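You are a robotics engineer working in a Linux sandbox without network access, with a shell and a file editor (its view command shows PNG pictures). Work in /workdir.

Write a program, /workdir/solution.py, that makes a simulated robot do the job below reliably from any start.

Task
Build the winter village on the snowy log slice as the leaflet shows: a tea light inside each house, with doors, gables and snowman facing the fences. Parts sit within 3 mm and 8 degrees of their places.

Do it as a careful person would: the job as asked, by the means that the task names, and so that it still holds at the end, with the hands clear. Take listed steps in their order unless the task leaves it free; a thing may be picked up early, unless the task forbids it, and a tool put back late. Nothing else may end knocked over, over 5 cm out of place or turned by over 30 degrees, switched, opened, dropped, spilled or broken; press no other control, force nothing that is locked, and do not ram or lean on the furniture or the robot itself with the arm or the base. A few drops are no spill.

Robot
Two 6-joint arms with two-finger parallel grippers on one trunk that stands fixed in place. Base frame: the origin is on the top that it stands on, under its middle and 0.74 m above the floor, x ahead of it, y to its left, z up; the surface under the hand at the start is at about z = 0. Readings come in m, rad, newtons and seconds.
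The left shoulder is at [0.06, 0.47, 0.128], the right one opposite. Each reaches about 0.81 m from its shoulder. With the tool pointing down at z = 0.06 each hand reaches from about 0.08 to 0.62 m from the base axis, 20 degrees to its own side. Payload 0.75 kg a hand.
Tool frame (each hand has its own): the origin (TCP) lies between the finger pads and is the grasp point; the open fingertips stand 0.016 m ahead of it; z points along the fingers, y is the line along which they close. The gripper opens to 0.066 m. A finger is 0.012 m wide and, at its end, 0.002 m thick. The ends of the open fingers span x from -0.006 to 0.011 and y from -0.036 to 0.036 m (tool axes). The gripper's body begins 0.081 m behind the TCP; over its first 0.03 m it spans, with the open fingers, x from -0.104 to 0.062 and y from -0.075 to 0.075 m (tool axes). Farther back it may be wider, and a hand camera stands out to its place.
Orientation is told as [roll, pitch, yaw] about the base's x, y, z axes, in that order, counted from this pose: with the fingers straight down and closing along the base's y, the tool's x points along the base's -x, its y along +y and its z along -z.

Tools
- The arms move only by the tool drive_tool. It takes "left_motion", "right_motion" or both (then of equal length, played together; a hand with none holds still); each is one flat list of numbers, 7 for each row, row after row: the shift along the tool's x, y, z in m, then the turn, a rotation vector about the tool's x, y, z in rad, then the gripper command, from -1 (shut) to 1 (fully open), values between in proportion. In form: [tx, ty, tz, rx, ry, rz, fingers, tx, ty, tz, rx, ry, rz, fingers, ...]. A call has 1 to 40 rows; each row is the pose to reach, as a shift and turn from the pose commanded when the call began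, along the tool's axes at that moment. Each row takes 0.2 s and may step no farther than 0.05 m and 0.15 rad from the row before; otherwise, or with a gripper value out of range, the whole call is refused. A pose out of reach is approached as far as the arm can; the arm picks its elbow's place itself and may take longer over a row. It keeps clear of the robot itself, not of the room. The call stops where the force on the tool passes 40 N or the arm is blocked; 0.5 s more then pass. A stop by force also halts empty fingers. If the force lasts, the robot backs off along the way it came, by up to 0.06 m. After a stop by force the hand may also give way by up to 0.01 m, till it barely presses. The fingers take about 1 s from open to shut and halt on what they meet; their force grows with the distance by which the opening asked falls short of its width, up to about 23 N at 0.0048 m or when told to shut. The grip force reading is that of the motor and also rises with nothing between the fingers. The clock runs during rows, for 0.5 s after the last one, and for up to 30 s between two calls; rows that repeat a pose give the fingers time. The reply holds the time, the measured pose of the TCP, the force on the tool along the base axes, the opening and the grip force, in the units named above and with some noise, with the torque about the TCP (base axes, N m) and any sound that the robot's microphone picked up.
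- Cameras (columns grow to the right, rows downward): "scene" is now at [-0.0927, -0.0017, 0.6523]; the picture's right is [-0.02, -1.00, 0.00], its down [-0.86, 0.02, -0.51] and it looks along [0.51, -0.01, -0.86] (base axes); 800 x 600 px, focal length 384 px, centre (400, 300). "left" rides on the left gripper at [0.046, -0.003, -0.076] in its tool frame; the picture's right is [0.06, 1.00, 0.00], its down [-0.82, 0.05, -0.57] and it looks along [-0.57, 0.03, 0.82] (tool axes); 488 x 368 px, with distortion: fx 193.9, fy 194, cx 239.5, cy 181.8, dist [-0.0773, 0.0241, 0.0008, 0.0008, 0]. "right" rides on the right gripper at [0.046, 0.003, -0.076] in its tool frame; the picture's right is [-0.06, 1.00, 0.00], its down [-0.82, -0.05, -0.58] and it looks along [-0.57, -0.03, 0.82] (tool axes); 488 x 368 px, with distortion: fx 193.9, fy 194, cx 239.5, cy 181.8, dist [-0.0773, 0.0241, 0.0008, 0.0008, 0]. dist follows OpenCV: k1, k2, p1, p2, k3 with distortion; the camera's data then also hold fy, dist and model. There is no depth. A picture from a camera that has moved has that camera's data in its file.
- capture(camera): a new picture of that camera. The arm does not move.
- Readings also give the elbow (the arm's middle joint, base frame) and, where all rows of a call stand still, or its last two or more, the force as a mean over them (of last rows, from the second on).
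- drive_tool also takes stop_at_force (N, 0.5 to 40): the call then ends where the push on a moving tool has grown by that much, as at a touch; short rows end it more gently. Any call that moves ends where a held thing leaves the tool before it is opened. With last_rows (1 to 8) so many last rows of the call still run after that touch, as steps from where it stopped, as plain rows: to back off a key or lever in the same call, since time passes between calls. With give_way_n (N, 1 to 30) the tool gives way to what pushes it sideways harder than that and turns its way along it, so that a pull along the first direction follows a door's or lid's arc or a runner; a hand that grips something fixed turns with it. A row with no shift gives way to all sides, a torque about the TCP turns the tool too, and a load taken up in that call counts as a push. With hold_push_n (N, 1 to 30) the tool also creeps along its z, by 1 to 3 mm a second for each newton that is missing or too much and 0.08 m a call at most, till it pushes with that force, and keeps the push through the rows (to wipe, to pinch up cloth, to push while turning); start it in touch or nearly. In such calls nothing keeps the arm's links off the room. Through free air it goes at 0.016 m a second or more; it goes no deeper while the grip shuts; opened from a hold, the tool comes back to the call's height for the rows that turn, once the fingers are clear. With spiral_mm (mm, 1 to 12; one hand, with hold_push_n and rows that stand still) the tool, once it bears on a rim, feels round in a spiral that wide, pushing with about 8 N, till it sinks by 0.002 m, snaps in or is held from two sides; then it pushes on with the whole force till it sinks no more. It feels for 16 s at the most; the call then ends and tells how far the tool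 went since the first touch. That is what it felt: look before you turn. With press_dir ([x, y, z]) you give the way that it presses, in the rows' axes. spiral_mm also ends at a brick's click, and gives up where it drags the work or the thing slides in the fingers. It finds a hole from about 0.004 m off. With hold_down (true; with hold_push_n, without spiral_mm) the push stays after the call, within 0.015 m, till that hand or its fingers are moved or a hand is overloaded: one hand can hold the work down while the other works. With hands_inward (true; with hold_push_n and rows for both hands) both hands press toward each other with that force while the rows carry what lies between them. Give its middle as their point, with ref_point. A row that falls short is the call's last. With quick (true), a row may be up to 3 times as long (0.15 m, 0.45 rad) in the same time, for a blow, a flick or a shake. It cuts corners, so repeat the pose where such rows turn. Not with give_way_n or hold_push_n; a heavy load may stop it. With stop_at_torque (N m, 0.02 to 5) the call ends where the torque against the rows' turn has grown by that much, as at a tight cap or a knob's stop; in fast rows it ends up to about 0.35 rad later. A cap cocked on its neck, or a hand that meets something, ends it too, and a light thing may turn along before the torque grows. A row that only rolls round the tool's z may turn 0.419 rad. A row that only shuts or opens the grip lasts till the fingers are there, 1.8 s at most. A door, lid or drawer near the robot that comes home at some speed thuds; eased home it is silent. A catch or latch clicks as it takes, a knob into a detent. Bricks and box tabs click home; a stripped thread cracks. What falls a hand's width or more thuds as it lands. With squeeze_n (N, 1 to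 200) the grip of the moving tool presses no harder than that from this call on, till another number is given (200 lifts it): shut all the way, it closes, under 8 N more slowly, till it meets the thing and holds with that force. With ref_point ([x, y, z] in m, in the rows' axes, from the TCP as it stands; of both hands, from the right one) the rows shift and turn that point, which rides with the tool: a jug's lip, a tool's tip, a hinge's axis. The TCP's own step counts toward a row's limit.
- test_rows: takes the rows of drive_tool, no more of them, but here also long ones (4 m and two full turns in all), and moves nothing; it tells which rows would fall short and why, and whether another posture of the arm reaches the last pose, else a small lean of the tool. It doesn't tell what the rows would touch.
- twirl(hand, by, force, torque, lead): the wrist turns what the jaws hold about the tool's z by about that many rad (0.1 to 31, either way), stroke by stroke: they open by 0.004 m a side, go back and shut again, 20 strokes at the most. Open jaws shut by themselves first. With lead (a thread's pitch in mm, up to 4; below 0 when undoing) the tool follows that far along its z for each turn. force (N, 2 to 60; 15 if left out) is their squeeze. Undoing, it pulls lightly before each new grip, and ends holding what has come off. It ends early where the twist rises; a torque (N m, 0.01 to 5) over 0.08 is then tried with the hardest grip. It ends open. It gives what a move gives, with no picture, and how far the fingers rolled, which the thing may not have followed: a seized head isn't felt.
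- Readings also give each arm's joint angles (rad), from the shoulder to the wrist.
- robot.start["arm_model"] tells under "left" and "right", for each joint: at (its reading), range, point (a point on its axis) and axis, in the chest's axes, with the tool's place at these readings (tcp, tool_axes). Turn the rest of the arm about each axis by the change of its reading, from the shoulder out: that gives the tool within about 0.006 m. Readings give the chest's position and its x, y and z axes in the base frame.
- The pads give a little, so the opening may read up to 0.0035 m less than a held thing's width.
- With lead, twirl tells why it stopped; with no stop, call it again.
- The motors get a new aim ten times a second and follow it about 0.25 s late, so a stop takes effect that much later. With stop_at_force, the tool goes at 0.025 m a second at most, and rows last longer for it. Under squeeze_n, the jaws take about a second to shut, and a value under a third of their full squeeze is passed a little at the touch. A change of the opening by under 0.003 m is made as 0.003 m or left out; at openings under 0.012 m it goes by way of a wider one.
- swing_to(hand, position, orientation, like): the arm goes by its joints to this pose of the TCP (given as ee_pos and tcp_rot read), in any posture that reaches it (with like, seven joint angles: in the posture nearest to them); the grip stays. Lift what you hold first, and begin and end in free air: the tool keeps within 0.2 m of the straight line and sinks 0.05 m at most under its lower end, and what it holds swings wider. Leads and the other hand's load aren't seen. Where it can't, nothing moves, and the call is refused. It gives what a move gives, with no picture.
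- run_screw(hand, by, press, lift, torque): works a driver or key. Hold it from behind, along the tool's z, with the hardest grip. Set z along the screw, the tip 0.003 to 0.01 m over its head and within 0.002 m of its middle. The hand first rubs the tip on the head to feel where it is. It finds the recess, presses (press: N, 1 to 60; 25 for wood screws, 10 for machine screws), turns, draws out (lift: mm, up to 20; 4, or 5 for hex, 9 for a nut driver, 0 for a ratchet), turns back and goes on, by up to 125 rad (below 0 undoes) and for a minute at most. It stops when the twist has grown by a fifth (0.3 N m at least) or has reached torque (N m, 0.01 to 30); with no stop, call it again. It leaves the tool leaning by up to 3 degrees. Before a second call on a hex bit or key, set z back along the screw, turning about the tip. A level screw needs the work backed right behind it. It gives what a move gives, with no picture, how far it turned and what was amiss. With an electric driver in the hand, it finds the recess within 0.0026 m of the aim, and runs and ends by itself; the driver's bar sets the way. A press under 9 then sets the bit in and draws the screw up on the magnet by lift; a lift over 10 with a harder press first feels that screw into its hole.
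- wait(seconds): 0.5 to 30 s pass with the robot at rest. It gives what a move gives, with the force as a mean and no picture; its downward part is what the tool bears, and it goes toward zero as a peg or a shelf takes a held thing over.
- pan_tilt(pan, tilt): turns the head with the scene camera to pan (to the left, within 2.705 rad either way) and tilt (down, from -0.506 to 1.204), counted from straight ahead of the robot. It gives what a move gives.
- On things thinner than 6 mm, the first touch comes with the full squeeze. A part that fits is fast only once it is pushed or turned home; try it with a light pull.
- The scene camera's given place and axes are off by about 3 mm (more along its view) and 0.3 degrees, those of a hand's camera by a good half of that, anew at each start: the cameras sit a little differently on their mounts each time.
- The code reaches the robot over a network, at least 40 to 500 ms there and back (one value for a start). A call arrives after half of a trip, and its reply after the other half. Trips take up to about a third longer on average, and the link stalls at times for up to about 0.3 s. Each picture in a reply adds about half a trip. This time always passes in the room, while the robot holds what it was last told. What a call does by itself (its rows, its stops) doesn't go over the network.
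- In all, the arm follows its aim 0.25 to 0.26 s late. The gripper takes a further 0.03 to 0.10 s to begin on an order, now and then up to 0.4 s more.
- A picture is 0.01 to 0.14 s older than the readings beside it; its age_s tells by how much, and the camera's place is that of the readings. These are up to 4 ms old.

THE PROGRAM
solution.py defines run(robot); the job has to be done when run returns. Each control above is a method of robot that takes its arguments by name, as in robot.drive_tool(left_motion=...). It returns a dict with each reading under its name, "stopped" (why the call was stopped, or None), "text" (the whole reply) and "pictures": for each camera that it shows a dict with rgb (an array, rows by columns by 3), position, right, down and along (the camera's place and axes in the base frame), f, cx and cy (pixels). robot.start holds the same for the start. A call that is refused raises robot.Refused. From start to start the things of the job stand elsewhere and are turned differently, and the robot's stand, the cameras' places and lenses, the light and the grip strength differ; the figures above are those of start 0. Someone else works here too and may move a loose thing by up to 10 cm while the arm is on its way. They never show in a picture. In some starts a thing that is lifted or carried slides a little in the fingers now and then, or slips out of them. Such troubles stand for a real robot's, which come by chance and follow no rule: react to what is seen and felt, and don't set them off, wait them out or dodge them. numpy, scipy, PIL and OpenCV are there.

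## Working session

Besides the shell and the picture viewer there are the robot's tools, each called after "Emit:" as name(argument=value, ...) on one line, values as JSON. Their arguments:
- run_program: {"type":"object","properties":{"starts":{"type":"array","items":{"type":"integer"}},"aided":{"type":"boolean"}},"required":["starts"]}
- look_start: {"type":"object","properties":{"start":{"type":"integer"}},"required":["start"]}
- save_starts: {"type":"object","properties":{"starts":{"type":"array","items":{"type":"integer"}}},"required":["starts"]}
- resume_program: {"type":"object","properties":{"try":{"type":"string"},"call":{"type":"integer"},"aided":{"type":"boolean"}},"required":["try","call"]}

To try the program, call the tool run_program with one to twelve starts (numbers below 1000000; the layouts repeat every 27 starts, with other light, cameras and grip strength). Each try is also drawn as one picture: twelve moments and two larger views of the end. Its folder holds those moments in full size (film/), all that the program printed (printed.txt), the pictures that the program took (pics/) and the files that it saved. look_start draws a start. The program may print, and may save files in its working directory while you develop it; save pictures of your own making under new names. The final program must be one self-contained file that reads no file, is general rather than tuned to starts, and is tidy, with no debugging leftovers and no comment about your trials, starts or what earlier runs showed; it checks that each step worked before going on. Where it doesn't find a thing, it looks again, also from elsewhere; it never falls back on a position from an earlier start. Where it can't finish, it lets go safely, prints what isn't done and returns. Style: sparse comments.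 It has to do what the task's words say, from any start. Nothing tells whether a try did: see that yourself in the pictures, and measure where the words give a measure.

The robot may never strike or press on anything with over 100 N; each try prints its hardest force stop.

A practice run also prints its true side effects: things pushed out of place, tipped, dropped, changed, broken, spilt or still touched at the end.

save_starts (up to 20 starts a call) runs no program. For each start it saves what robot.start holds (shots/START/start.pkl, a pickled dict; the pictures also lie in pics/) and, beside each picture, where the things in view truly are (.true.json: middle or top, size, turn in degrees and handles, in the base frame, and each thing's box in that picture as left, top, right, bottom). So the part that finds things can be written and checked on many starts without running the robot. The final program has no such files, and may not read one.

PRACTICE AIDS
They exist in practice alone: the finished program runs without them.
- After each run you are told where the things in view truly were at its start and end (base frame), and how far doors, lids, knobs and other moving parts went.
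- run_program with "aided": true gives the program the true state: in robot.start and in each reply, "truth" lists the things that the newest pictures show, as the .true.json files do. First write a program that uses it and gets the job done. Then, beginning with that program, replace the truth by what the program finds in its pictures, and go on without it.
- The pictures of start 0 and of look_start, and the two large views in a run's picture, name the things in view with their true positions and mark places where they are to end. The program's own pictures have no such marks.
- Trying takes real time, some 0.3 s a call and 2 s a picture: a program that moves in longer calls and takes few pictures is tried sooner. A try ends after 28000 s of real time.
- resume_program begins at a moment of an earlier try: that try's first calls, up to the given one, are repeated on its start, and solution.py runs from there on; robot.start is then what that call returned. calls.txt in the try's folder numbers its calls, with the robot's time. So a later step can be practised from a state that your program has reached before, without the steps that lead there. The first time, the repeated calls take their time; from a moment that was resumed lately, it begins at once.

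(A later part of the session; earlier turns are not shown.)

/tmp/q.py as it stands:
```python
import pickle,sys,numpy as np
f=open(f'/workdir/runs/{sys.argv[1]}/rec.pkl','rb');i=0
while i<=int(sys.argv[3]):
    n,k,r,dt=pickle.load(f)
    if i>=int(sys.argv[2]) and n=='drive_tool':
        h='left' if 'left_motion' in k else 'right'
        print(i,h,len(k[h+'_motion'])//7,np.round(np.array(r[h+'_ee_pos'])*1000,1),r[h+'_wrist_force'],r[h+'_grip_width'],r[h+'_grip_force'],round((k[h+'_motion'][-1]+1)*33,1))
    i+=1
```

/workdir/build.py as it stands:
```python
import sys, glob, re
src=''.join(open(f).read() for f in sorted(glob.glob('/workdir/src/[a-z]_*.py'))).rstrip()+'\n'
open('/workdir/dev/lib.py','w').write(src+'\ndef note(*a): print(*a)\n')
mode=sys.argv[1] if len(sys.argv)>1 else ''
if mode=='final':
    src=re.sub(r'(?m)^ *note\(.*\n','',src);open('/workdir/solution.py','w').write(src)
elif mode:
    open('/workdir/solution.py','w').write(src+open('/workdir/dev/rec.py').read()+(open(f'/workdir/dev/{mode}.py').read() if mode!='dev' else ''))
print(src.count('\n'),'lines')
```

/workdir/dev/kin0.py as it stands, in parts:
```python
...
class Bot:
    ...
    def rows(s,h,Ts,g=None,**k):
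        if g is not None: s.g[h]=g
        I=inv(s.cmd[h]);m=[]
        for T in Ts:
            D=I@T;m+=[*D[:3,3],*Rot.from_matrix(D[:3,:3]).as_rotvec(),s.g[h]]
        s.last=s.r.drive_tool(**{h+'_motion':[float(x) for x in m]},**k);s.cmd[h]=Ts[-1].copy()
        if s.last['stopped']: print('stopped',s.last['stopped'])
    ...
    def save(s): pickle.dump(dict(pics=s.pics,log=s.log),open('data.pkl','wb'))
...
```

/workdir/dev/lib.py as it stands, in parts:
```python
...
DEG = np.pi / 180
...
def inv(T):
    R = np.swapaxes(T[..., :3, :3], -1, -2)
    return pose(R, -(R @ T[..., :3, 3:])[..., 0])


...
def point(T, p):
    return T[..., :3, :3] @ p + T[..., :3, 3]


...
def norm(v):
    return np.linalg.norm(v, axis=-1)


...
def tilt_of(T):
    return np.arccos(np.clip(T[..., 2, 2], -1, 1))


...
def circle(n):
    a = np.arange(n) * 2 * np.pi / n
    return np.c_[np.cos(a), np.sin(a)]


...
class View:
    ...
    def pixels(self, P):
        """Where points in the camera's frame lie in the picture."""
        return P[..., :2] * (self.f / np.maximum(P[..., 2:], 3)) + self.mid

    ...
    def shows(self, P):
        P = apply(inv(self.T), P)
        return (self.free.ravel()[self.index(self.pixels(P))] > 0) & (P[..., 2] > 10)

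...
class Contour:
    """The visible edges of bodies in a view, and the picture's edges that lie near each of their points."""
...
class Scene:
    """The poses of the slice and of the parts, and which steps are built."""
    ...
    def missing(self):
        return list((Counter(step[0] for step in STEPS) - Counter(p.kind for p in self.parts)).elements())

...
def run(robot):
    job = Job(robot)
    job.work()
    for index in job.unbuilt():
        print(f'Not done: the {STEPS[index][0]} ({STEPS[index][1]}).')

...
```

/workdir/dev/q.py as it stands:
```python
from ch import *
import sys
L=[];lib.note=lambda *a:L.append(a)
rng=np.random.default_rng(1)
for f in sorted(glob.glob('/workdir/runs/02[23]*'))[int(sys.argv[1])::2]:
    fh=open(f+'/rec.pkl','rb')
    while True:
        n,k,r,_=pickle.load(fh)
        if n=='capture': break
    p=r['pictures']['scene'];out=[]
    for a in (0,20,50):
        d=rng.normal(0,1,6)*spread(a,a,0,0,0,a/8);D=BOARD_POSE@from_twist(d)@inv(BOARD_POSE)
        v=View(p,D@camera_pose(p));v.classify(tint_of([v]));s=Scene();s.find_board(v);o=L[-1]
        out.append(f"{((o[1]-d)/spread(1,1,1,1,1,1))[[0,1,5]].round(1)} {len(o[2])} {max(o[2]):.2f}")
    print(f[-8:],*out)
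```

```bash
cd /workdir; cat /tmp/mont.py; cat /tmp/rz.py; python - <<'E'
from PIL import Image
import glob
fs=[f'runs/033_start312/pics/{n}.png' for n in ('094_left','097_left','099_left','115_right','117_right','119_right')]
ims=[Image.open(f) for f in fs]
W,H=ims[0].size
m=Image.new('RGB',(W*3,H*2))
for i,im in enumerate(ims): m.paste(im,((i%3)*W,(i//3)*H))
m.save('/tmp/a.png')
E
```

```text
import sys,glob,cv2,numpy as np,json
d,lo,hi=sys.argv[1],int(sys.argv[2]),int(sys.argv[3])
fs=[f for f in sorted(glob.glob(f'/workdir/runs/{d}/pics/*.png')) if lo<=int(f.split('/')[-1].split('_')[0])<=hi]
ims=[]
for f in fs:
    im=cv2.imread(f)[::-1,::-1][20:250,130:360].copy()
    j=json.load(open(f[:-3]+'json'))
    cv2.putText(im,f.split('/')[-1][:-4]+' '+str([round(x*1000) for x in j['position']]),(2,12),0,.38,(0,255,255),1);ims.append(im)
while len(ims)%7: ims.append(0*ims[0])
cv2.imwrite('/tmp/a.png',np.vstack([np.hstack(ims[i:i+7]) for i in range(0,len(ims),7)]));print(len(fs))
import lib,pickle,sys
from lib import *
lib.note=lambda *a:None
np.set_printoptions(precision=1,suppress=True,linewidth=200)
class R:
    Refused=KeyboardInterrupt
    def __init__(s,d):
        s.f=open(f'/workdir/runs/{d}/rec.pkl','rb');s.start=pickle.load(s.f)[2]
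    def __getattr__(s,n):
        def call(**k):
            m,kk,r,_=pickle.load(s.f);assert m==n;return r
        return call
for d in sys.argv[1:]:
    job=Job(R(d));job.survey(False);sc=job.scene;out=[]
    for p in sc.parts:
        if p.upright and p.family in('roof','house','tower','fence','light','spire'):
            T,s,_=sc.refit(p,p.views,spread(1,1,3,.1,.1,2),(2,1.3,.8));out.append((p.kind,round(T[2,3]-p.T[2,3],1)))
    print(d,sorted(out,key=lambda o:o[0].split()[::-1]),flush=True)
    pickle.dump([(p.kind,p.T,[(v.rgb,v.free,v.T,v.f,v.mid) for v in p.views if v.f<300]) for p in sc.parts if p.upright and p.family=='roof'],open(f'/tmp/roof_{d}.pkl','wb'))
```

View /tmp/a.png

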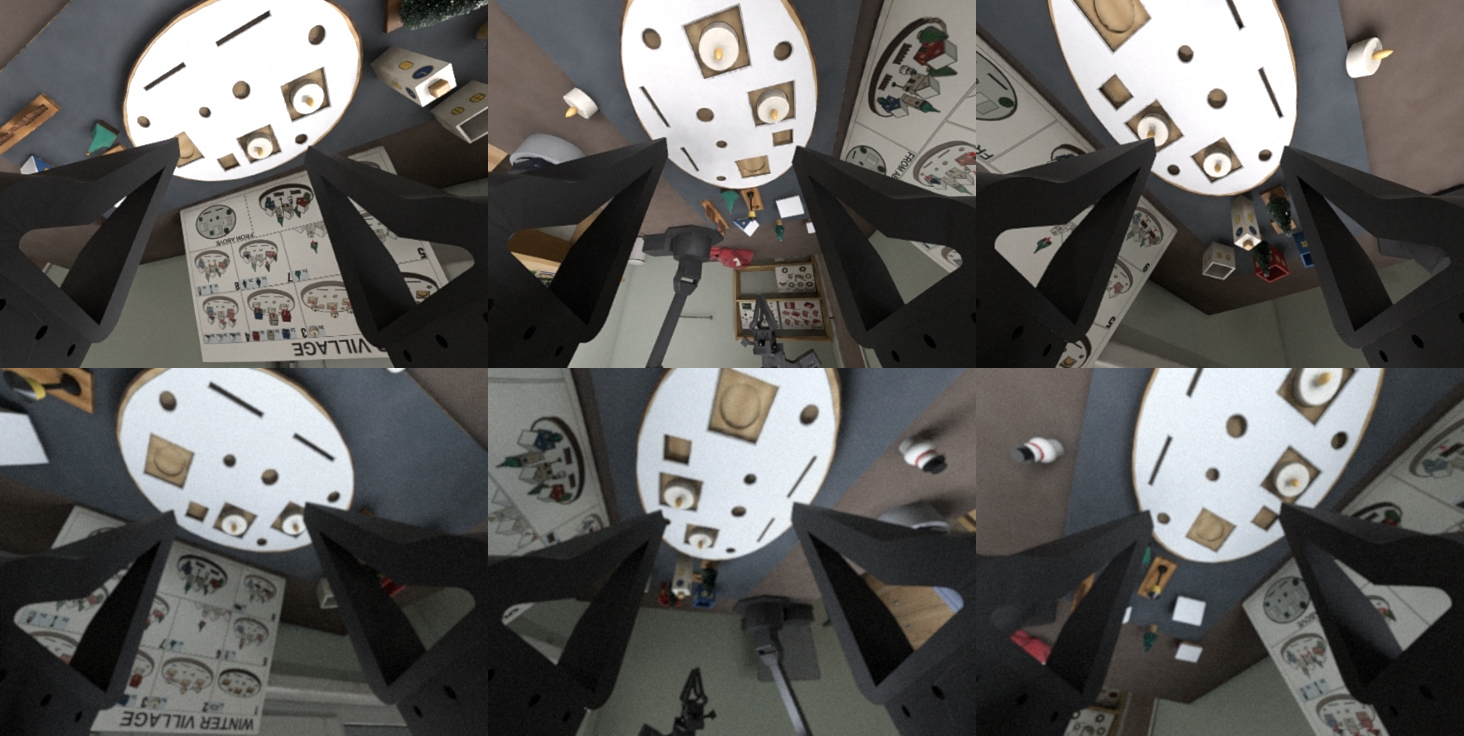

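```bash
cd /workdir; grep -n "HOLES\|SLICE\b\|RECESSES\|^PALETTE\|SNOW\|TELLING" src/*.py | cut -c1-170; sed -n '/^RECESSES/,/^BOARD_MESH/p' src/b_models.py
```

```text
src/b_models.py:3:(BOARD, TABLE, WHITE, CREAM, SNOW, RED, BLUE, YELLOW, BLACK, BARK, RUST, WOOD, HOLE, FIR, TEAL, GREEN, ORANGE, DARK,
src/b_models.py:7:PALETTE = np.float32([
src/b_models.py:18:TELLING = np.float32([{YELLOW: 2.5, BLACK: .5}.get(material, 1) for material in range(len(PALETTE))])
src/b_models.py:222:RECESSES = {
src/b_models.py:228:SNOW_LINE = circle(36) * SLICE_SIZE * (.97 + .022 * circle(36)[:, :1])
src/b_models.py:229:SLICE = Mesh(loft(circle(36) * SLICE_SIZE + [2, 0], BARK, (1, -SLICE_HEIGHT), (1, -CHAMFER, WOOD)),
src/b_models.py:230:             flat(level(SNOW_LINE, 0), SNOW, WOOD), trust=.03)
src/b_models.py:231:HOLES = Mesh(*[flat(level(outline + at, .05 - CHAMFER), HOLE, SNOW) for at, outline in RECESSES.values()])
src/c_vision.py:256:    material = np.where(material == SNOW, WHITE, material)
src/c_vision.py:286:        gain[i] += weight * (seen * TELLING[material] * (suits * (1 - known) - .5 * known * (1 - suits))).mean(1)
src/g_scene.py:31:        return [(HOLES, self.village), (SLICE, self.village)]
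src/g_scene.py:52:                + [(SLICE, self.village), (BOARD_MESH, self.board), (LEAFLET, self.leaflet)])
src/g_scene.py:60:        base = self.village @ shift([*RECESSES[recess][0], 0]) if under is None else self.built[under].T
src/g_scene.py:102:            best = climb(lambda v: evidence(SLICE, before @ from_twist(v), views), spread(60, 60, 0, 0, 0, 20), 8)
src/g_scene.py:236:            snow = apply(self.village, SLICE.quads[SLICE.material == SNOW])
RECESSES = {
    'red': ((20, 88), SQUARE * 24.6), 'white': ((60, 12), SQUARE * 24.6), 'blue': ((18, -94), SQUARE * 24.6),
    'tower': ((68, -42), SQUARE * 13.5), 'back': ((76, 68), ROUND * 8.5), 'left': ((-36, 112), ROUND * 8.5),
    'right': ((-42, -108), ROUND * 8.5), 'lamp': ((-16, -30), ROUND * 7.5), 'snowman': ((-20, 22), ROUND * 10.5),
    'left slot': ((-72, 48), SQUARE * (2.55, 28.6)), 'right slot': ((-72, -48), SQUARE * (2.55, 28.6)),
}
SNOW_LINE = circle(36) * SLICE_SIZE * (.97 + .022 * circle(36)[:, :1])
SLICE = Mesh(loft(circle(36) * SLICE_SIZE + [2, 0], BARK, (1, -SLICE_HEIGHT), (1, -CHAMFER, WOOD)),
             flat(level(SNOW_LINE, 0), SNOW, WOOD), trust=.03)
HOLES = Mesh(*[flat(level(outline + at, .05 - CHAMFER), HOLE, SNOW) for at, outline in RECESSES.values()])

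# The board's frame is on the table, under the middle of the slice's place.
BOARD_POSE, BOARD_X, BOARD_Y = shift([330, 0, 0]), (-170, 150), (-400, 400)
RACKS = (((-132, -108), (-383, -217)), ((-28, 8), (-288, -188)), ((-38, -2), (187, 223)), ((-28, 8), (257, 293)))
BOARD_POINTS = level(np.mgrid[-160:145:10, -390:395:10].reshape(2, -1).T, BOARD_HEIGHT)
BOARD_POINTS = apply(BOARD_POSE, BOARD_POINTS[norm(BOARD_POINTS[:, :2] / (SLICE_SIZE + 20)) > 1])
BOARD_MESH = Mesh(block(WOOD, BOARD_X, BOARD_Y, (0, BOARD_HEIGHT), BOARD),
```

```bash
cd /workdir; cat > /tmp/dump.py <<'E'
import lib,pickle,sys,copy,time
from lib import *
lib.note=lambda *a:None
class R:
    Refused=KeyboardInterrupt
    def __init__(s,d):
        s.f=open(f'/workdir/runs/{d}/rec.pkl','rb');s.start=pickle.load(s.f)[2];s.n=0
    def __getattr__(s,n):
        def call(**k):
            m,kk,r,_=pickle.load(s.f);s.n+=1;assert m==n,(m,n,s.n);return r
        return call
d=sys.argv[1]
r=R(d)
up=Scene.update
def update(self,views):
    pickle.dump((self,views),open(f'/tmp/st_{d}_{r.n}.pkl','wb'));print('dump',r.n,len(views),flush=True)
    up(self,views)
Scene.update=update
try: run(r)
except (AssertionError,EOFError) as e: print('end',e)
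E
df -h /tmp | tail -1; python build.py x3; time dev/py /tmp/dump.py 033_start312; ls -la /tmp/st_033*
```

```text
/dev/vda        252G   25G   57G  31% /
2054 lines
dump 37 17
Setback: stopped in row 25 (left hand): the held thing left the tool; the commanded pose is now the measured one
dump 106 17
dump 131 29
Setback: the tea light is not in the fingers as it was
dump 187 16
dump 213 28
Setback: the tea light is not to be seen
dump 243 13
dump 256 19
Setback: the fingers did not close on the tea light
end ('drive_tool', 'capture', 269)
-rw-r--r-- 1 agent agent 133683904 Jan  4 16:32 /tmp/st_033_start312_106.pkl
-rw-r--r-- 1 agent agent 264926843 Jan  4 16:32 /tmp/st_033_start312_131.pkl
-rw-r--r-- 1 agent agent 126857360 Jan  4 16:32 /tmp/st_033_start312_187.pkl
-rw-r--r-- 1 agent agent 250917824 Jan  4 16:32 /tmp/st_033_start312_213.pkl
-rw-r--r-- 1 agent agent 106383035 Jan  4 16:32 /tmp/st_033_start312_243.pkl
-rw-r--r-- 1 agent agent 185183173 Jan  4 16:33 /tmp/st_033_start312_256.pkl
-rw-r--r-- 1 agent agent 129588552 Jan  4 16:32 /tmp/st_033_start312_37.pkl
real	1m5.491s
user	1m4.189s
sys	0m1.547s
```

```bash
cd /workdir; cat > /tmp/kn.py <<'E'
import lib,pickle,sys,copy,time
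from lib import *
np.set_printoptions(precision=1,suppress=True,linewidth=200)
def note(*a):
    if a[0] in('found','score','clutter'): print(a[0],a[1],*[(x[:3,3],round(tilt_of(x)/DEG)) if getattr(x,'shape',0)==(4,4) else x for x in a[2:]],flush=True)
lib.note=note
sc,views=pickle.load(open(sys.argv[1],'rb'))
t=time.time();sc.update(views);print(sc.missing(),time.time()-t)
c=np.array([385,-10,45.]);rows=[[],[]]
for v in views:
    if v.shows(c[None])[0]:
        P=point(inv(v.T),c);u=v.pixels(P);s=200/(v.f/P[2]*130)
        A=np.array([[s,0,100-s*u[0]],[0,s,100-s*u[1]]])
        im=cv2.warpAffine(v.rgb[...,::-1].copy(),A,(200,200),flags=cv2.INTER_CUBIC)
        kn=cv2.warpAffine(np.repeat(v.known.reshape(v.free.shape)[...,None],3,2),A,(200,200))
        for p in sc.parts:
            if norm(p.centre-c)<80:
                for q in Contour(v,[p.body],[],2).uv@A[:,:2].T+A[:,2]: cv2.circle(kn,tuple(np.int32(q)),1,(0,0,255),-1)
        rows[0].append(im);rows[1].append(kn)
ims=[np.vstack(p) for p in zip(*rows)][:16]
while len(ims)%8: ims.append(0*ims[0])
cv2.imwrite(sys.argv[2],np.vstack([np.hstack(ims[i:i+8]) for i in range(0,len(ims),8)]))
E
dev/py /tmp/kn.py /tmp/st_033_start312_256.pkl /tmp/a.png
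```

```text
clutter 224
['tea light'] 4.8066182136535645
```

View /tmp/a.png

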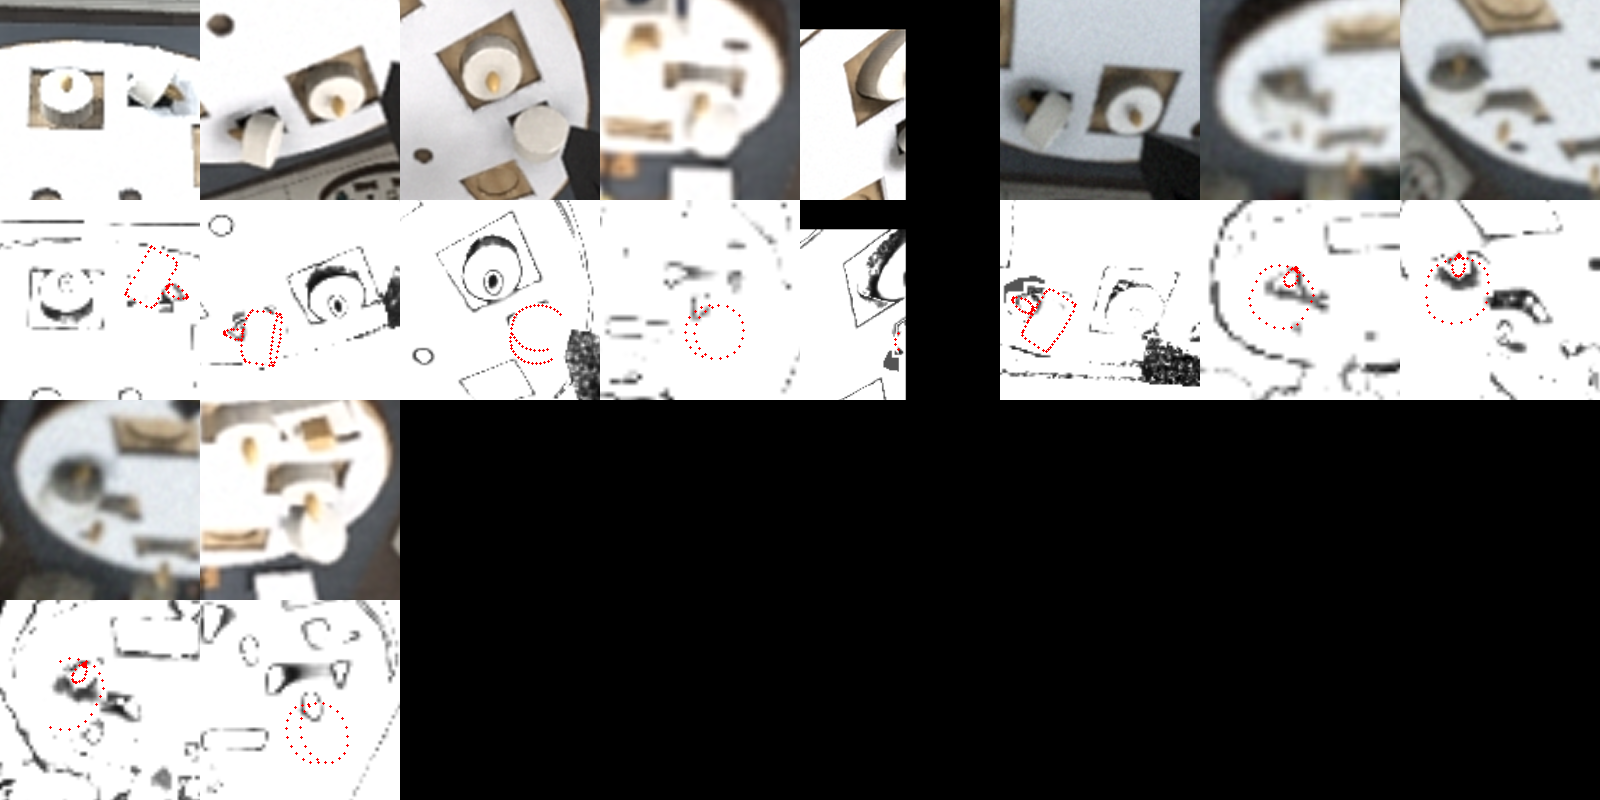

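```bash
cd /workdir; sed -n 232,248p runs/033_start312/log.txt | cut -c1-220; python /tmp/q.py 033_start312 256 270; ls runs/033_start312/pics | grep png | tail -8; ls runs/033_start312/ov | tail -5; tail -14 runs/033_start312/calls.txt | cut -c1-250
```

```text
[257] keep teal fir 0.39 120.86
[257] keep fence 0.36 709.44
[257] keep fence 0.37 815.43
[257] keep lamp 0.45 304.14
[257] keep snowman 0.52 341.97
[257] keep tea light 0.46 202.11
[257] SEATED tea light [-0.5 0.3 -0.3 1.8 -1.4 -0.7] 0.55 [-0.3 0.3 -0.1 0.1 -0.1 -0.6] 0.54
[257] clutter 224
[257] PLAN 1 tea light 19.68 True right 47.00 49.00 <393.6 -62.7 64.1 yaw 63.0 tilt 63.0> <396.5 -1.7 57.6 yaw -60.0 tilt 45.0>
[260] look tea light [-0.2 3.5 0.3 -0.0 -0.2 -0.1] 0.44 0.44 61.31
[261] settle [-0.8 -0.3 -1.8 -0.1 0.0 0.1] [0.0 0.0 0.0 -8.5 0.0 0.0] [2.6 18.5 7.3 5.2 4.6 -6.0]
[262] look tea light [-0.8 -2.6 -1.1 0.6 0.4 1.0] 0.56 0.56 76.59
[263] settle [0.3 0.0 -2.5 0.1 0.1 -0.1] [0.0 5.8 0.0 6.2 0.0 0.0] [-3.4 19.2 4.4 4.4 6.1 -3.6]
[264] settle [0.7 0.1 0.2 0.2 -0.4 0.2] [0.0 0.0 0.0 5.0 0.0 -10.5] [-2.7 17.5 3.1 3.8 4.8 0.0]
[265] grip tea light [-1.3 1.4 0.6 -0.2 -0.0 -0.5] 0.00 35
Setback: the fingers did not close on the tea light
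[265] 
257 left 15 [298.  424.5 222. ] [-0.2, -0.7, -2.3] 0.0661 0.0 66.0
258 right 24 [431.9 -80.5 131.9] [-0.1, 0.3, 0.7] 0.047 0.2 47.0
260 right 5 [425.  -74.9 103.3] [0.1, 0.4, 1.8] 0.047 0.1 47.0
262 right 4 [420.3 -76.3  83.7] [1.5, 0.5, 1.0] 0.047 0.0 47.0
263 right 1 [420.1 -76.4  81. ] [0.1, 0.4, 1.5] 0.047 0.0 47.0
264 right 1 [421.6 -77.9  79.4] [1.8, 1.1, 1.1] 0.0 25.7 0.0
265 right 1 [420.7 -77.8  79.9] [0.8, -0.3, 2.1] 0.014 0.0 14.0
266 right 11 [429.3 -82.8 124.1] [-0.6, -0.8, -1.7] 0.014 0.0 14.0
267 right 21 [ 297.  -422.   221.6] [2.7, -0.5, 1.1] 0.014 0.1 14.0
268 left 5 [299.3 424.2 222. ] [-2.9, -0.2, -2.6] 0.0661 0.1 66.0
269 right 5 [ 295.4 -423.1  221.4] [-1.1, -0.6, -0.8] 0.014 0.0 14.0
285_right.png
287_right.png
289_right.png
293_left.png
295_left.png
297_left.png
301_right.png
303_right.png
0214_SEATED.jpg
0244_SEATED.jpg
0257_SEATED.jpg
0260_look.jpg
0262_look.jpg
256 673.4 s capture
257 684.7 s drive_tool
258 690.5 s drive_tool
259 690.8 s capture
260 692.9 s drive_tool
261 693.3 s capture
262 695.3 s drive_tool
263 696.4 s drive_tool
264 700.1 s drive_tool
265 701.3 s drive_tool
266 704.4 s drive_tool
267 709.5 s drive_tool
268 711.4 s drive_tool
269 713.3 s drive_toolTraceback (most recent call last):
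  File "/tmp/q.py", line 4, in <module>
    n,k,r,dt=pickle.load(f)
             ~~~~~~~~~~~^^^
EOFError: Ran out of input
```

```bash
cd /workdir; cat src/f_grasp.py
```

```text
# ---------------------------------------------------------------- grasps

# Equal positions in a full turn, the squeeze in N, and the tool's best lean and its latitude in degrees.
HANDLING = {'light': (24, 12, 0, 22), 'house': (1, 14, 0, 22), 'roof': (2, 14, 0, 22), 'tower': (4, 14, 12, 22),
            'spire': (4, 14, 0, 22), 'fir': (24, 6, 37, 14), 'lamp': (24, 12, 30, 14), 'snowman': (1, 12, 12, 22),
            'fence': (2, 12, 12, 18)}

# Height or frame of the pads, width, the jaws' first heading and step to the next, least and greatest lean, and a cost.
TRUNK = (8, 16, 0, 15, 82, 180, 6)
GRIPS = {
    'light': [(19.5, 35, 0, 15, 0, 45, 0), (10, 35, 0, 15, 0, 120, 3)],
    'house': [(34, 48, 0, 90, 0, 45, 0), (25, 48, 0, 90, 0, 180, 1)],
    'roof': [(15, 51, 90, 180, 0, 180, 0), (10, 58.6, 0, 180, 0, 180, 6)],
    'tower': [(66, 26, 0, 90, 0, 60, 0), (45, 26, 0, 90, 0, 180, 1), (74, 26, 0, 90, 67, 120, 5),
              (12, 26, 0, 90, 60, 120, 5)],
    'spire': [(8.5, 29, 0, 90, 0, 120, 0), (24, 15.5, 0, 90, 0, 120, 9)],
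    'green fir': [(28, 35, 0, 15, 0, 120, 0), TRUNK],
    'teal fir': [(27, 28, 0, 15, 0, 120, 0), TRUNK],
    'lamp': [(62, 16, 0, 15, 0, 120, 0)],
    'snowman': [(23.5, 25.4, 0, 15, 0, 120, 0), (46, 18.6, 0, 15, 0, 45, 1.5)],
    'fence': [(21, 56, 0, 180, 0, 120, 0), (24, 4, 90, 180, 0, 180, 6),
              *[(shift([0, y, 17]) @ turn(X, np.pi / 2), 33.5, 0, 180, 45, 135, 5 + abs(y) / 5)
                for y in (-15, -5, 5, 15)]],
}

# The leans at which a part may be let go, for an even and an odd quarter turn about its axis.
# From under 45 degrees it rocks upright.
LEANS = {'light': [(27, 42, 90)] * 2, 'house': [(90,)] * 2, 'roof': [(27, 42, 90), (27, 42, 133)], 'tower': [(90,)] * 2,
         'spire': [(107,)] * 2, 'fir': [(104,)] * 2, 'lamp': [(90,)] * 2, 'snowman': [(97,)] * 2, 'fence': [(90,), ()]}
PAD_SPOTS, APPROACH = np.array([(0, 0, 0), (0, 0, 5), (-4, 0, 5), (4, 0, 5)]), 45


class Part:
    def __init__(self, kind, T):
        self.kind, self.family, self.mesh, self.T = kind, kind.split()[-1], MESHES[kind], T
        self.symmetry, self.squeeze, self.lean, self.latitude = HANDLING[self.family]
        self.round = self.symmetry == 24 or kind == 'snowman'
        self.faint = self.family in ('fir', 'lamp', 'snowman', 'fence')
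        self.views, self.rested, self.oriented, self.doubts = [], [], self.symmetry > 1, 0
        self.in_hand, self.holds, self.width, self.step = None, [], 0, None

    @property
    def body(self):
        return self.mesh, self.T

    @property
    def centre(self):
        return point(self.T, self.mesh.centre)

    @property
    def upright(self):
        return self.T[2, 2] > .9995

    def grasps(self):
        """The tool's poses in the part's frame, the widths held and their costs. What lies may be taken by the tips."""
        found = [((at if np.ndim(at) else shift(at * Z)) @ turn(Z, heading * DEG) @ turn(Y, -lean * DEG)
                  @ pose(POINTING_DOWN) @ shift(-PAD - spot), width, cost + abs(spot) @ [1, 0, .8])
                 for at, width, first, step, least, most, cost in GRIPS.get(self.kind) or GRIPS[self.family]
                 for heading in range(first, 360, step)
                 for lean in np.arange(-most, most + 1, 7.5) if abs(lean) >= least
                 for spot in (PAD_SPOTS if self.T[2, 2] < .5 else PAD_SPOTS[:1])]
        return (np.array(a) for a in zip(*found))

    def blindness(self, grasps):
        """A cost for grasps in which the camera sees the foot less well, or the snowman's nose is hidden or touched."""
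        lean = np.arctan2(-grasps[:, 2, 0], -grasps[:, 2, 2]) / DEG
        off, end_on = abs(lean - self.lean), (self.mesh.centre[2] / 16) ** 2 * np.exp(-((lean + 26) / 16) ** 2)
        nose = 1.5 * (1 + grasps[:, 0, 0]) + 8 * grasps[:, 0, 1] ** 6
        return (off / self.latitude) ** 2 / (1 + off / 50) + end_on + nose * (self.family == 'snowman')


def differ(A, B, part):
    """Whether two poses of a part are too far apart for one plan."""
    change = offset(np.eye(4), inv(A) @ B, part.mesh.centre)
    return norm(change[:3]) > 8 or norm(change[3:6 - part.round]) > 9 * DEG


def posture_cost(arm, T, relief):
    """How awkward each of the tool's poses is, with the way to it, and the joints for it."""
    cost, q = np.full(len(T), np.inf), np.full((len(T), 6), np.nan)
    ok = np.flatnonzero((T[:, 2, 2] < -.45) & (abs(T[:, 2, 1]) < .75))
    if len(ok):
        q[ok], back = arm.joints(T[ok]), arm.joints(backed(T[ok], APPROACH))
        near = np.minimum(leeway(q[ok]), leeway(back) + .05)
        bent = np.minimum(q[ok, 2], back[:, 2]) - ELBOW_BEND
        cost[ok] = (3 * (1 + T[ok, 2, 2]) + 2 * T[ok, 2, 1] ** 2 + 4 * np.exp(-near / .08)
                    + 12 * np.exp(-(bent - .28) / .1) + 3 * np.exp(-(q[ok, 4] - .25) / .2) + .05 * q[ok, 5] ** 2)
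        cost[ok] += sum(2.5 * np.exp(-(norm(q[ok] - failed) / .4) ** 2) for failed in arm.awkward)
        cost[ok[~(abs(back - q[ok]).max(1) < .7)]] = np.inf
        outer = np.flatnonzero((cost < np.inf) & (abs(T[:, 0, 3] - 340) > 100))
        cost[outer[relief.clearance(apply(backed(T[outer], APPROACH), HAND.corners), 8) < 6]] = np.inf
    return cost, q


def openings(arm, q, widths, relief, spares):
    """A cost for how tight each posture is, and the best opening for it."""
    costs, barred = [], relief.clearance(apply(backed(arm.tool(np.nan_to_num(q)), APPROACH), HAND_POINTS), 8) < 6
    for spare in spares:
        spare = np.minimum(spare, OPEN - widths)
        room = relief.room(arm, q, widths + spare, .5)
        costs.append((np.where(barred | (room < 0), np.inf, 5 / (1 + abs(room)) + 12 / spare), widths + spare))
    costs = np.array(costs)
    return costs[costs[:, 0].argmin(0), :, np.arange(len(q))].T


class Plan:
    """The cheapest way for one of the arms to take a part, or to keep its hold, and bring it to one of the targets."""

    def __init__(self, arms, part, targets, extra, relief, limit, final=False):
        self.cost, self.part, self.arm, self.final = limit, part, None, final
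        care = 1 if final else .2
        if part.in_hand is not None:
            arm, grasp = next(arm for arm in arms if arm.held is part), inv(part.in_hand)[None]
            width = np.array([min(arm.width + 1, OPEN - 2)])
            self.deliver(arm, grasp, width, width, care * part.blindness(grasp), targets, extra, relief.shrunk())
            return
        grasps, widths, own = part.grasps()
        tips = apply(part.T @ grasps, both(FINGER_TIP, widths + 8))
        own = (own + care * part.blindness(grasps)
               + 6 * np.exp(-np.maximum(tips[..., 2] - relief.height(tips), 0).min(1) / 2))
        for arm in arms:
            cost, q = posture_cost(arm, part.T @ grasps, relief)
            ok = np.flatnonzero(cost + own < self.cost)
            tight, opening = openings(arm, q[ok], widths[ok], relief, (8, 12, 22))
            cost = (cost + own)[ok] + tight
            ok, cost, opening = (a[cost < self.cost] for a in (ok, cost, opening))
            self.deliver(arm, grasps[ok], widths[ok], opening, cost, targets, extra, relief)

    def deliver(self, arm, grasps, widths, opening, cost, targets, extra, relief):
        there, q = posture_cost(arm, (targets[:, None] @ grasps).reshape(-1, 4, 4), relief)
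        total = (there.reshape(len(targets), len(grasps)) + cost + extra[:, None]).ravel()
        order = np.argsort(total)[:4000]
        for batch in np.array_split(order, 1 + len(order) // 150):
            if not len(batch) or total[batch[0]] + 1.2 >= self.cost:
                break
            tight, release = openings(arm, q[batch], widths[batch % len(grasps)], relief, (6, 9, 14))
            i = (total[batch] + tight).argmin()
            if total[batch[i]] + tight[i] < self.cost:
                target, n = divmod(batch[i], len(grasps))
                self.cost, self.arm, self.target = total[batch[i]] + tight[i], arm, targets[target]
                self.grasp, self.width, self.opening, self.release = grasps[n], widths[n], opening[n], release[i]


def free_spots(relief, clutter, radius, count):
    """Level, empty places on either side, well apart and within easy reach, and a cost for each."""
    heights = relief.heights
    steps = cv2.morphologyEx(heights, cv2.MORPH_GRADIENT, np.ones((3, 3))) > 1
    space = cv2.distanceTransform(np.uint8(~steps & (heights <= BOARD_HEIGHT)), cv2.DIST_L2, 5).ravel() * relief.CELL
    taken = cv2.distanceTransform(np.uint8(heights <= RACK_HEIGHT), cv2.DIST_L2, 5).ravel() * relief.CELL
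    spots = level(np.mgrid[100:560:10, -480:481:10].reshape(2, -1).T, 0)
    spots[:, 2], at = relief.height(spots), relief.index(spots)
    reach = np.hypot(spots[:, 0] - 60, abs(spots[:, 1]) - 470)
    cost = np.where(space[at] > radius + 6, ((reach - 340) / 110) ** 2 + 6 * np.exp(-(taken[at] - radius) / 25), np.inf)
    cost += .1 * cKDTree(clutter[:, :2]).query_ball_point(spots[:, :2], radius + 25, return_length=True)
    kept, open_ = [], cost < np.inf
    for side in (1, -1) * count:
        here = open_ & (spots[:, 1] * side > 0)
        if here.any():
            kept.append(np.where(here, cost, np.inf).argmin())
            open_ &= norm(spots - spots[kept[-1]]) > 85
    return spots[kept], cost[kept]


def prospects(arms, part, poses, relief):
    """How awkward it would be to take a part from each of these poses so that it can then be stood up."""
    grasps, widths, own = Part(part.kind, poses[0]).grasps()
    tips, floor = apply(poses[0] @ grasps, both(FINGER_TIP, widths)), apply(poses[0], part.mesh.corners)[:, 2].min()
    ok = ((grasps[:, 2, 2] < (-.75 if part.family == 'fence' else -.45))
          & (apply(grasps, HAND.corners)[..., 2].min(1) > 8))
    ok = (ok | (poses[0, 2, 2] < -.5) & (grasps[:, 2, 2] < .05)) & (tips[..., 2].min(1) > floor + .5)
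    tools, own = (poses[:, None] @ grasps[ok]).reshape(-1, 4, 4), (own + .6 * part.blindness(grasps))[ok]
    cost = np.minimum(*[posture_cost(arm, tools, relief)[0] for arm in arms])
    ok = np.flatnonzero(cost < np.inf)
    cost[ok[relief.clearance(apply(tools[ok], HAND.corners), 8) < 4]] = np.inf
    return np.min(cost.reshape(len(poses), -1) + own, 1, initial=20)


def resting_poses(arms, part, relief, clutter):
    """Where and how a part can be set down to be taken anew, and the cost that is then still to come."""
    attitudes = [np.eye(4)] * (part.family not in ('lamp', 'fence'))
    if part.T[2, 2] < .5 or not attitudes:
        rolled = np.arctan2(part.T[2, 1], -part.T[2, 0]) * part.round
        attitudes += [turn(Y, lean * DEG) @ turn(Z, rolled + k * np.pi / 2)
                      for k in range(4) for lean in LEANS[part.family][k % 2]]
    poses, costs = [], []
    for attitude in attitudes:
        corners, standing = apply(attitude, part.mesh.corners), attitude[2, 2] > .5
        middle = point(attitude, part.mesh.centre) * [1, 1, 0] + corners[:, 2].min() * Z
        spots, cost = free_spots(relief, clutter, norm((corners - middle)[:, :2]).max(), 5 if standing else 3)
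        places = shift(spots)[:, None] @ turn(Z, np.arange(18) * 20 * DEG)
        poses.append((places @ shift(-middle) @ attitude).reshape(-1, 4, 4))
        later = 6 + 12 * tilt_of(attitude) if standing else 17 + prospects(arms, part, poses[-1], relief)
        costs.append(np.repeat(cost, 18) + later)
    poses = np.concatenate(poses)
    in_vain = sum((norm(poses[:, :3, 3] - T[:3, 3]) < 150) & (poses[:, :3, 2] @ T[:3, 2] > .85)
                  for T in part.rested if T[2, 2] < .5)
    return poses, np.concatenate(costs) + 8 * in_vain
```

```bash
cd /workdir; python - <<'E'
from PIL import Image
d='runs/033_start312/'
import glob
print(sorted(glob.glob(d+'film/*')))
ims=[Image.open(d+f) for f in ('ov/0260_look.jpg','ov/0262_look.jpg','pics/301_right.png','pics/303_right.png')]
print([i.size for i in ims])
m=Image.new('RGB',(1464,1104))
for i,im in enumerate(ims): m.paste(im.resize((732,552),Image.BICUBIC),((i%2)*732,(i//2)*552))
m.save('/tmp/a.png')
E
grep -n -A6 "'tea light'" src/b_models.py | head -30; grep -n "def tea" -A8 src/b_models.py
```

```text
['runs/033_start312/film/00_0s.png', 'runs/033_start312/film/01_24s.png', 'runs/033_start312/film/02_61s.png', 'runs/033_start312/film/03_88s.png', 'runs/033_start312/film/04_134s.png', 'runs/033_start312/film/05_175s.png', 'runs/033_start312/film/06_229s.png', 'runs/033_start312/film/07_295s.png', 'runs/033_start312/film/08_368s.png', 'runs/033_start312/film/09_454s.png', 'runs/033_start312/film/10_586s.png', 'runs/033_start312/film/11_714s.png']
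[(260, 260), (260, 260), (488, 368), (488, 368)]
204:    'tea light': Mesh(loft(ROUND, WHITE, (17.5, 0), (17.5, 18), (15.5, 20)),
205-                      loft(OVAL, YELLOW, (2, 22), (3.7, 26), (3.4, 30), (1, 36))),
206-    'red house': house_mesh(RED), 'white house': house_mesh(CREAM), 'blue house': house_mesh(BLUE),
207-    'red roof': roof_mesh(RED), 'white roof': roof_mesh(CREAM), 'blue roof': roof_mesh(BLUE),
208-    'tower': Mesh(loft(SQUARE, CREAM, (13, 0), (13, 84.2)), loft(SQUARE, WOOD, (5, 84.2), (5, 92)),
209-                  around(mark(OVAL, 7.1, (0, 72.7), 13, BLUE, CREAM)
210-                         + mark(OBLONG, 4, (0, 48.4), 13, YELLOW, CREAM), range(4))),
```

View /tmp/a.png

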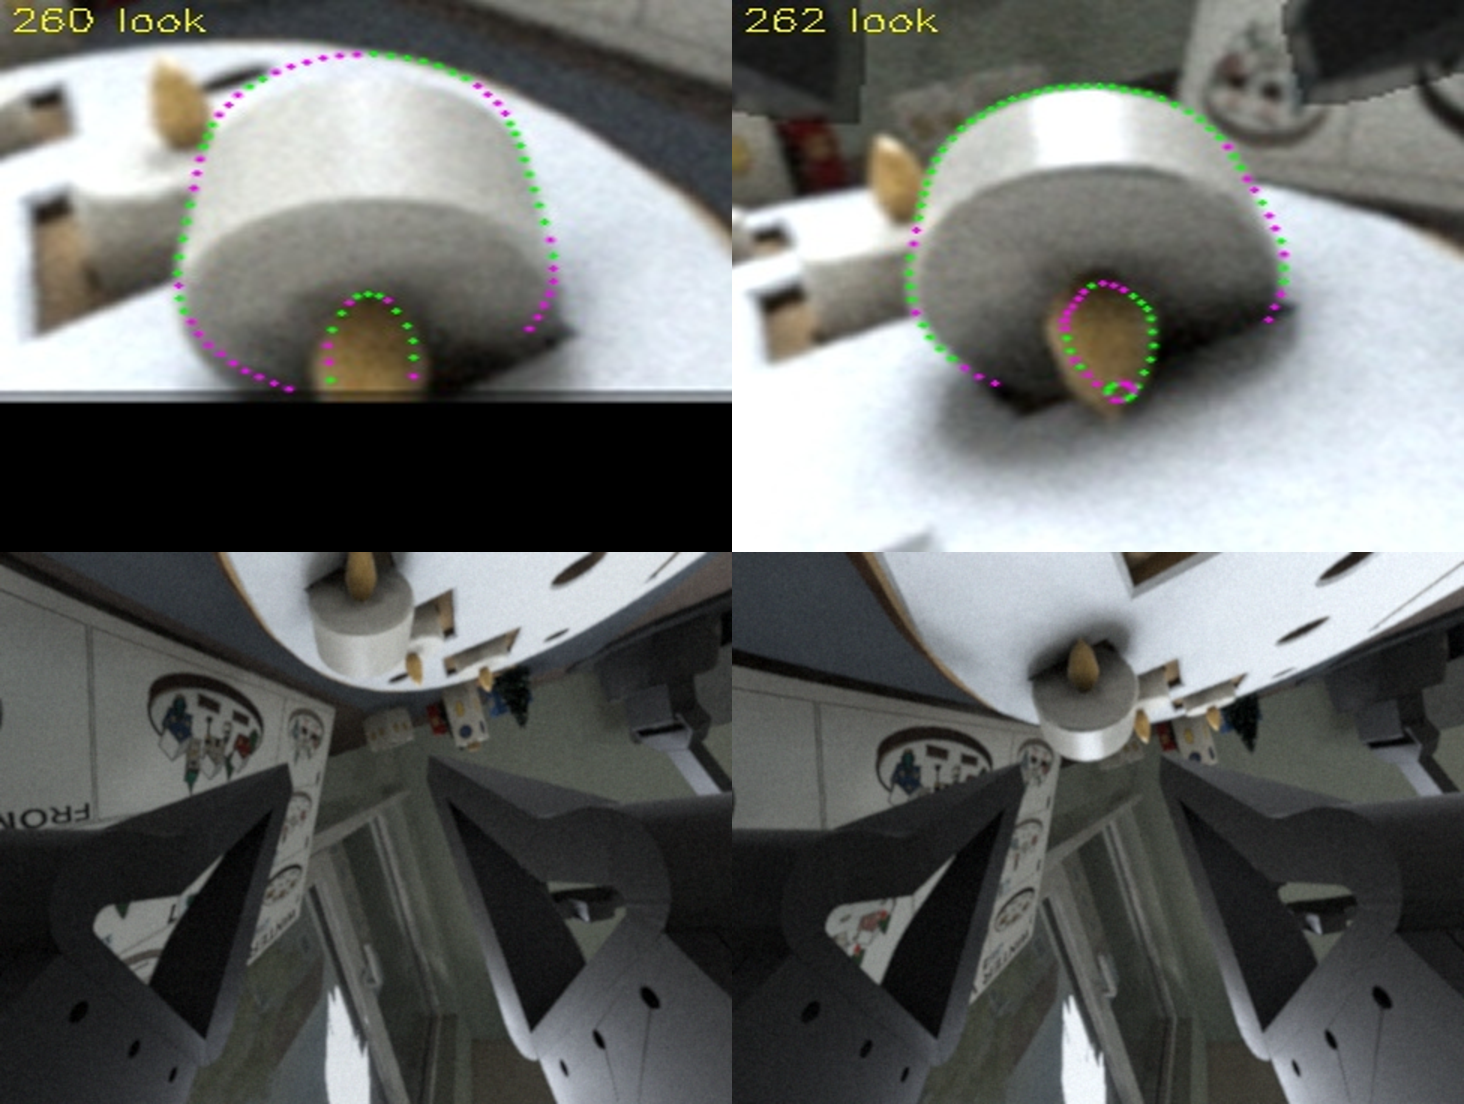

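```bash
cd /workdir; grep -h "grip snowman" runs/0{27,28,29,30,32,33}_*/log.txt | awk '{print $NF}' | sort | uniq -c; grep -n "^PAD\|PAD =\|PAD," src/d_arm.py src/b_models.py | head; grep -h "PLAN . tea light" runs/0{27,28,29,30,32,33}_*/log.txt | awk '$6>9' | cut -c1-200; for s in 308 309 311 313; do (dev/py /tmp/dump.py 033_start$s | tail -3) ; done; ls -la /tmp/st_*
```

```text
      1 18.60
     52 25.40
src/b_models.py:261:PAD, OPEN = np.array([3, 0, 10.5]), 66
[95] PLAN 2 tea light 14.39 False left 57.00 49.00 <263.3 433.9 24.4 yaw 89.5 tilt 40.5> <113.5 140.6 18.8 yaw -5.0 tilt 52.5>
[104] PLAN 2 tea light 9.54 False left 34.70 48.70 <260.7 431.5 47.8 yaw 89.5 tilt 38.3> <112.9 140.5 17.9 yaw -5.1 tilt 53.2>
[135] PLAN 2 tea light 33.65 False left 43.00 49.00 <277.8 177.7 39.5 yaw 38.9 tilt 13.1> <99.4 141.9 28.0 yaw -22.7 tilt 31.5>
[143] PLAN 2 tea light 23.81 False left 34.80 48.80 <279.7 178.3 63.9 yaw 39.1 tilt 13.0> <98.7 141.9 29.3 yaw -22.9 tilt 32.0>
[157] PLAN 2 tea light 9.40 True right 47.00 49.00 <128.7 160.7 28.1 yaw 96.0 tilt 42.5> <336.7 -91.5 57.2 yaw 164.9 tilt 44.9>
[89] PLAN 2 tea light 9.35 False left 57.00 49.00 <225.3 417.5 34.1 yaw -45.3 tilt 19.2> <120.5 134.4 28.9 yaw -85.0 tilt 15.0>
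[108] PLAN 2 tea light 11.21 False left 57.00 49.00 <120.2 139.3 30.3 yaw -84.7 tilt 0.0> <120.3 137.0 30.0 yaw -85.0 tilt 0.0>
[117] PLAN 2 tea light 10.05 False left 34.80 48.80 <119.3 141.5 52.3 yaw -84.1 tilt 0.5> <120.1 137.1 28.4 yaw -85.0 tilt 1.0>
[127] PLAN 2 tea light 13.71 False left 57.00 49.00 <120.4 137.6 30.2 yaw -84.3 tilt 0.0> <120.3 137.0 30.0 yaw -85.0 tilt 0.0>
[137] PLAN 2 tea light 12.55 False left 34.80 48.80 <119.1 140.0 53.2 yaw -83.6 tilt 0.3> <120.1 137.2 28.7 yaw -85.0 tilt 0.7>
[147] PLAN 2 tea light 16.21 False left 57.00 49.00 <119.4 137.9 30.1 yaw -85.1 tilt 0.0> <120.3 137.0 30.0 yaw -85.0 tilt 0.0>
[157] PLAN 2 tea light 15.05 False left 34.80 48.80 <119.7 139.2 54.4 yaw -84.1 tilt 0.7> <120.2 136.3 30.1 yaw -85.0 tilt 0.6>
[167] PLAN 2 tea light 18.71 False left 57.00 49.00 <121.1 138.7 30.2 yaw -85.3 tilt 0.0> <120.3 137.0 30.0 yaw -85.0 tilt 0.0>
[177] PLAN 2 tea light 17.55 False left 34.80 48.80 <120.9 140.7 54.7 yaw -84.6 tilt 0.7> <120.2 136.6 29.9 yaw -85.0 tilt 0.7>
[187] PLAN 2 tea light 21.21 False left 57.00 49.00 <120.6 138.2 30.2 yaw -84.1 tilt 0.0> <120.3 137.0 30.0 yaw -85.0 tilt 0.0>
[196] PLAN 2 tea light 20.05 False left 34.80 48.80 <119.7 141.7 54.5 yaw -83.3 tilt 0.9> <120.1 138.2 29.7 yaw -85.0 tilt 1.2>
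[206] PLAN 2 tea light 23.71 False left 57.00 49.00 <119.0 138.0 30.2 yaw -84.4 tilt 0.0> <120.3 137.0 30.0 yaw -85.0 tilt 0.0>
[217] PLAN 2 tea light 22.55 False left 34.80 48.80 <118.0 141.6 54.1 yaw -83.8 tilt 1.3> <120.0 138.2 29.4 yaw -85.0 tilt 1.6>
[92] PLAN 2 tea light 14.77 False left 57.00 49.00 <264.7 435.1 24.7 yaw 92.8 tilt 41.9> <113.5 140.6 18.8 yaw -5.0 tilt 52.5>
[101] PLAN 2 tea light 9.51 False left 35.00 49.00 <268.7 434.1 47.1 yaw 94.2 tilt 41.3> <113.4 140.7 19.4 yaw -4.8 tilt 52.6>
[257] PLAN 1 tea light 19.68 True right 47.00 49.00 <393.6 -62.7 64.1 yaw 63.0 tilt 63.0> <396.5 -1.7 57.6 yaw -60.0 tilt 45.0>
Setback: stopped in row 6 (right hand): the held thing left the tool; the commanded pose is now the measured one
dump 630 17
dump 717 17
Setback: stopped in row 9 (right hand): the held thing left the tool; the commanded pose is now the measured one
dump 271 17
dump 671 17
dump 37 17
dump 644 17
dump 37 17
dump 648 17
-rw-r--r-- 1 agent agent 133683907 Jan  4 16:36 /tmp/st_033_start308_286.pkl
-rw-r--r-- 1 agent agent 129588552 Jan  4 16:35 /tmp/st_033_start308_37.pkl
-rw-r--r-- 1 agent agent 139445305 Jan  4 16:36 /tmp/st_033_start308_630.pkl
-rw-r--r-- 1 agent agent 139448318 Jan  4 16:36 /tmp/st_033_start308_717.pkl
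-rw-r--r-- 1 agent agent 133390973 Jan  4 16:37 /tmp/st_033_start309_271.pkl
-rw-r--r-- 1 agent agent 129588552 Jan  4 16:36 /tmp/st_033_start309_37.pkl
-rw-r--r-- 1 agent agent 139446284 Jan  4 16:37 /tmp/st_033_start309_671.pkl
-rw-r--r-- 1 agent agent 129588552 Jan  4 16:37 /tmp/st_033_start311_37.pkl
-rw-r--r-- 1 agent agent 139448582 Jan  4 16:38 /tmp/st_033_start311_644.pkl
-rw-r--r-- 1 agent agent 133683904 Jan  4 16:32 /tmp/st_033_start312_106.pkl
-rw-r--r-- 1 agent agent 264926843 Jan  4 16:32 /tmp/st_033_start312_131.pkl
-rw-r--r-- 1 agent agent 126857360 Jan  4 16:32 /tmp/st_033_start312_187.pkl
-rw-r--r-- 1 agent agent 250917824 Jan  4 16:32 /tmp/st_033_start312_213.pkl
-rw-r--r-- 1 agent agent 106383035 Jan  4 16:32 /tmp/st_033_start312_243.pkl
-rw-r--r-- 1 agent agent 185183173 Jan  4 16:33 /tmp/st_033_start312_256.pkl
-rw-r--r-- 1 agent agent 129588552 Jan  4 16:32 /tmp/st_033_start312_37.pkl
-rw-r--r-- 1 agent agent 129588552 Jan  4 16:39 /tmp/st_033_start313_37.pkl
-rw-r--r-- 1 agent agent 139445458 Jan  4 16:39 /tmp/st_033_start313_648.pkl
```

```bash
cd /workdir; grep -c "PLAN.*False" runs/0{27,28,29,30,32,33}_*/log.txt | awk -F: '$2>4'; grep  "grip snowman" runs/0{27,28,29,30,32,33}_*/log.txt | grep 18.60; grep "PLAN . tea light" runs/0{27,28,29,30,32,33}_*/log.txt | awk '$6>9' | cut -d: -f1 | uniq -c; for r in 303 300; do echo $r $((r%27)); done
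```

```text
runs/027_start185/log.txt:6
runs/030_start183/log.txt:16
runs/027_start185/log.txt:[515] grip snowman [0.1 1.7 -0.0 -0.5 -0.0 0.6] 17.60 18.60
      2 runs/027_start170/log.txt
      2 runs/028_start171/log.txt
      1 runs/029_start181/log.txt
     13 runs/030_start183/log.txt
      2 runs/030_start197/log.txt
      1 runs/033_start312/log.txt
303 6
300 3
```

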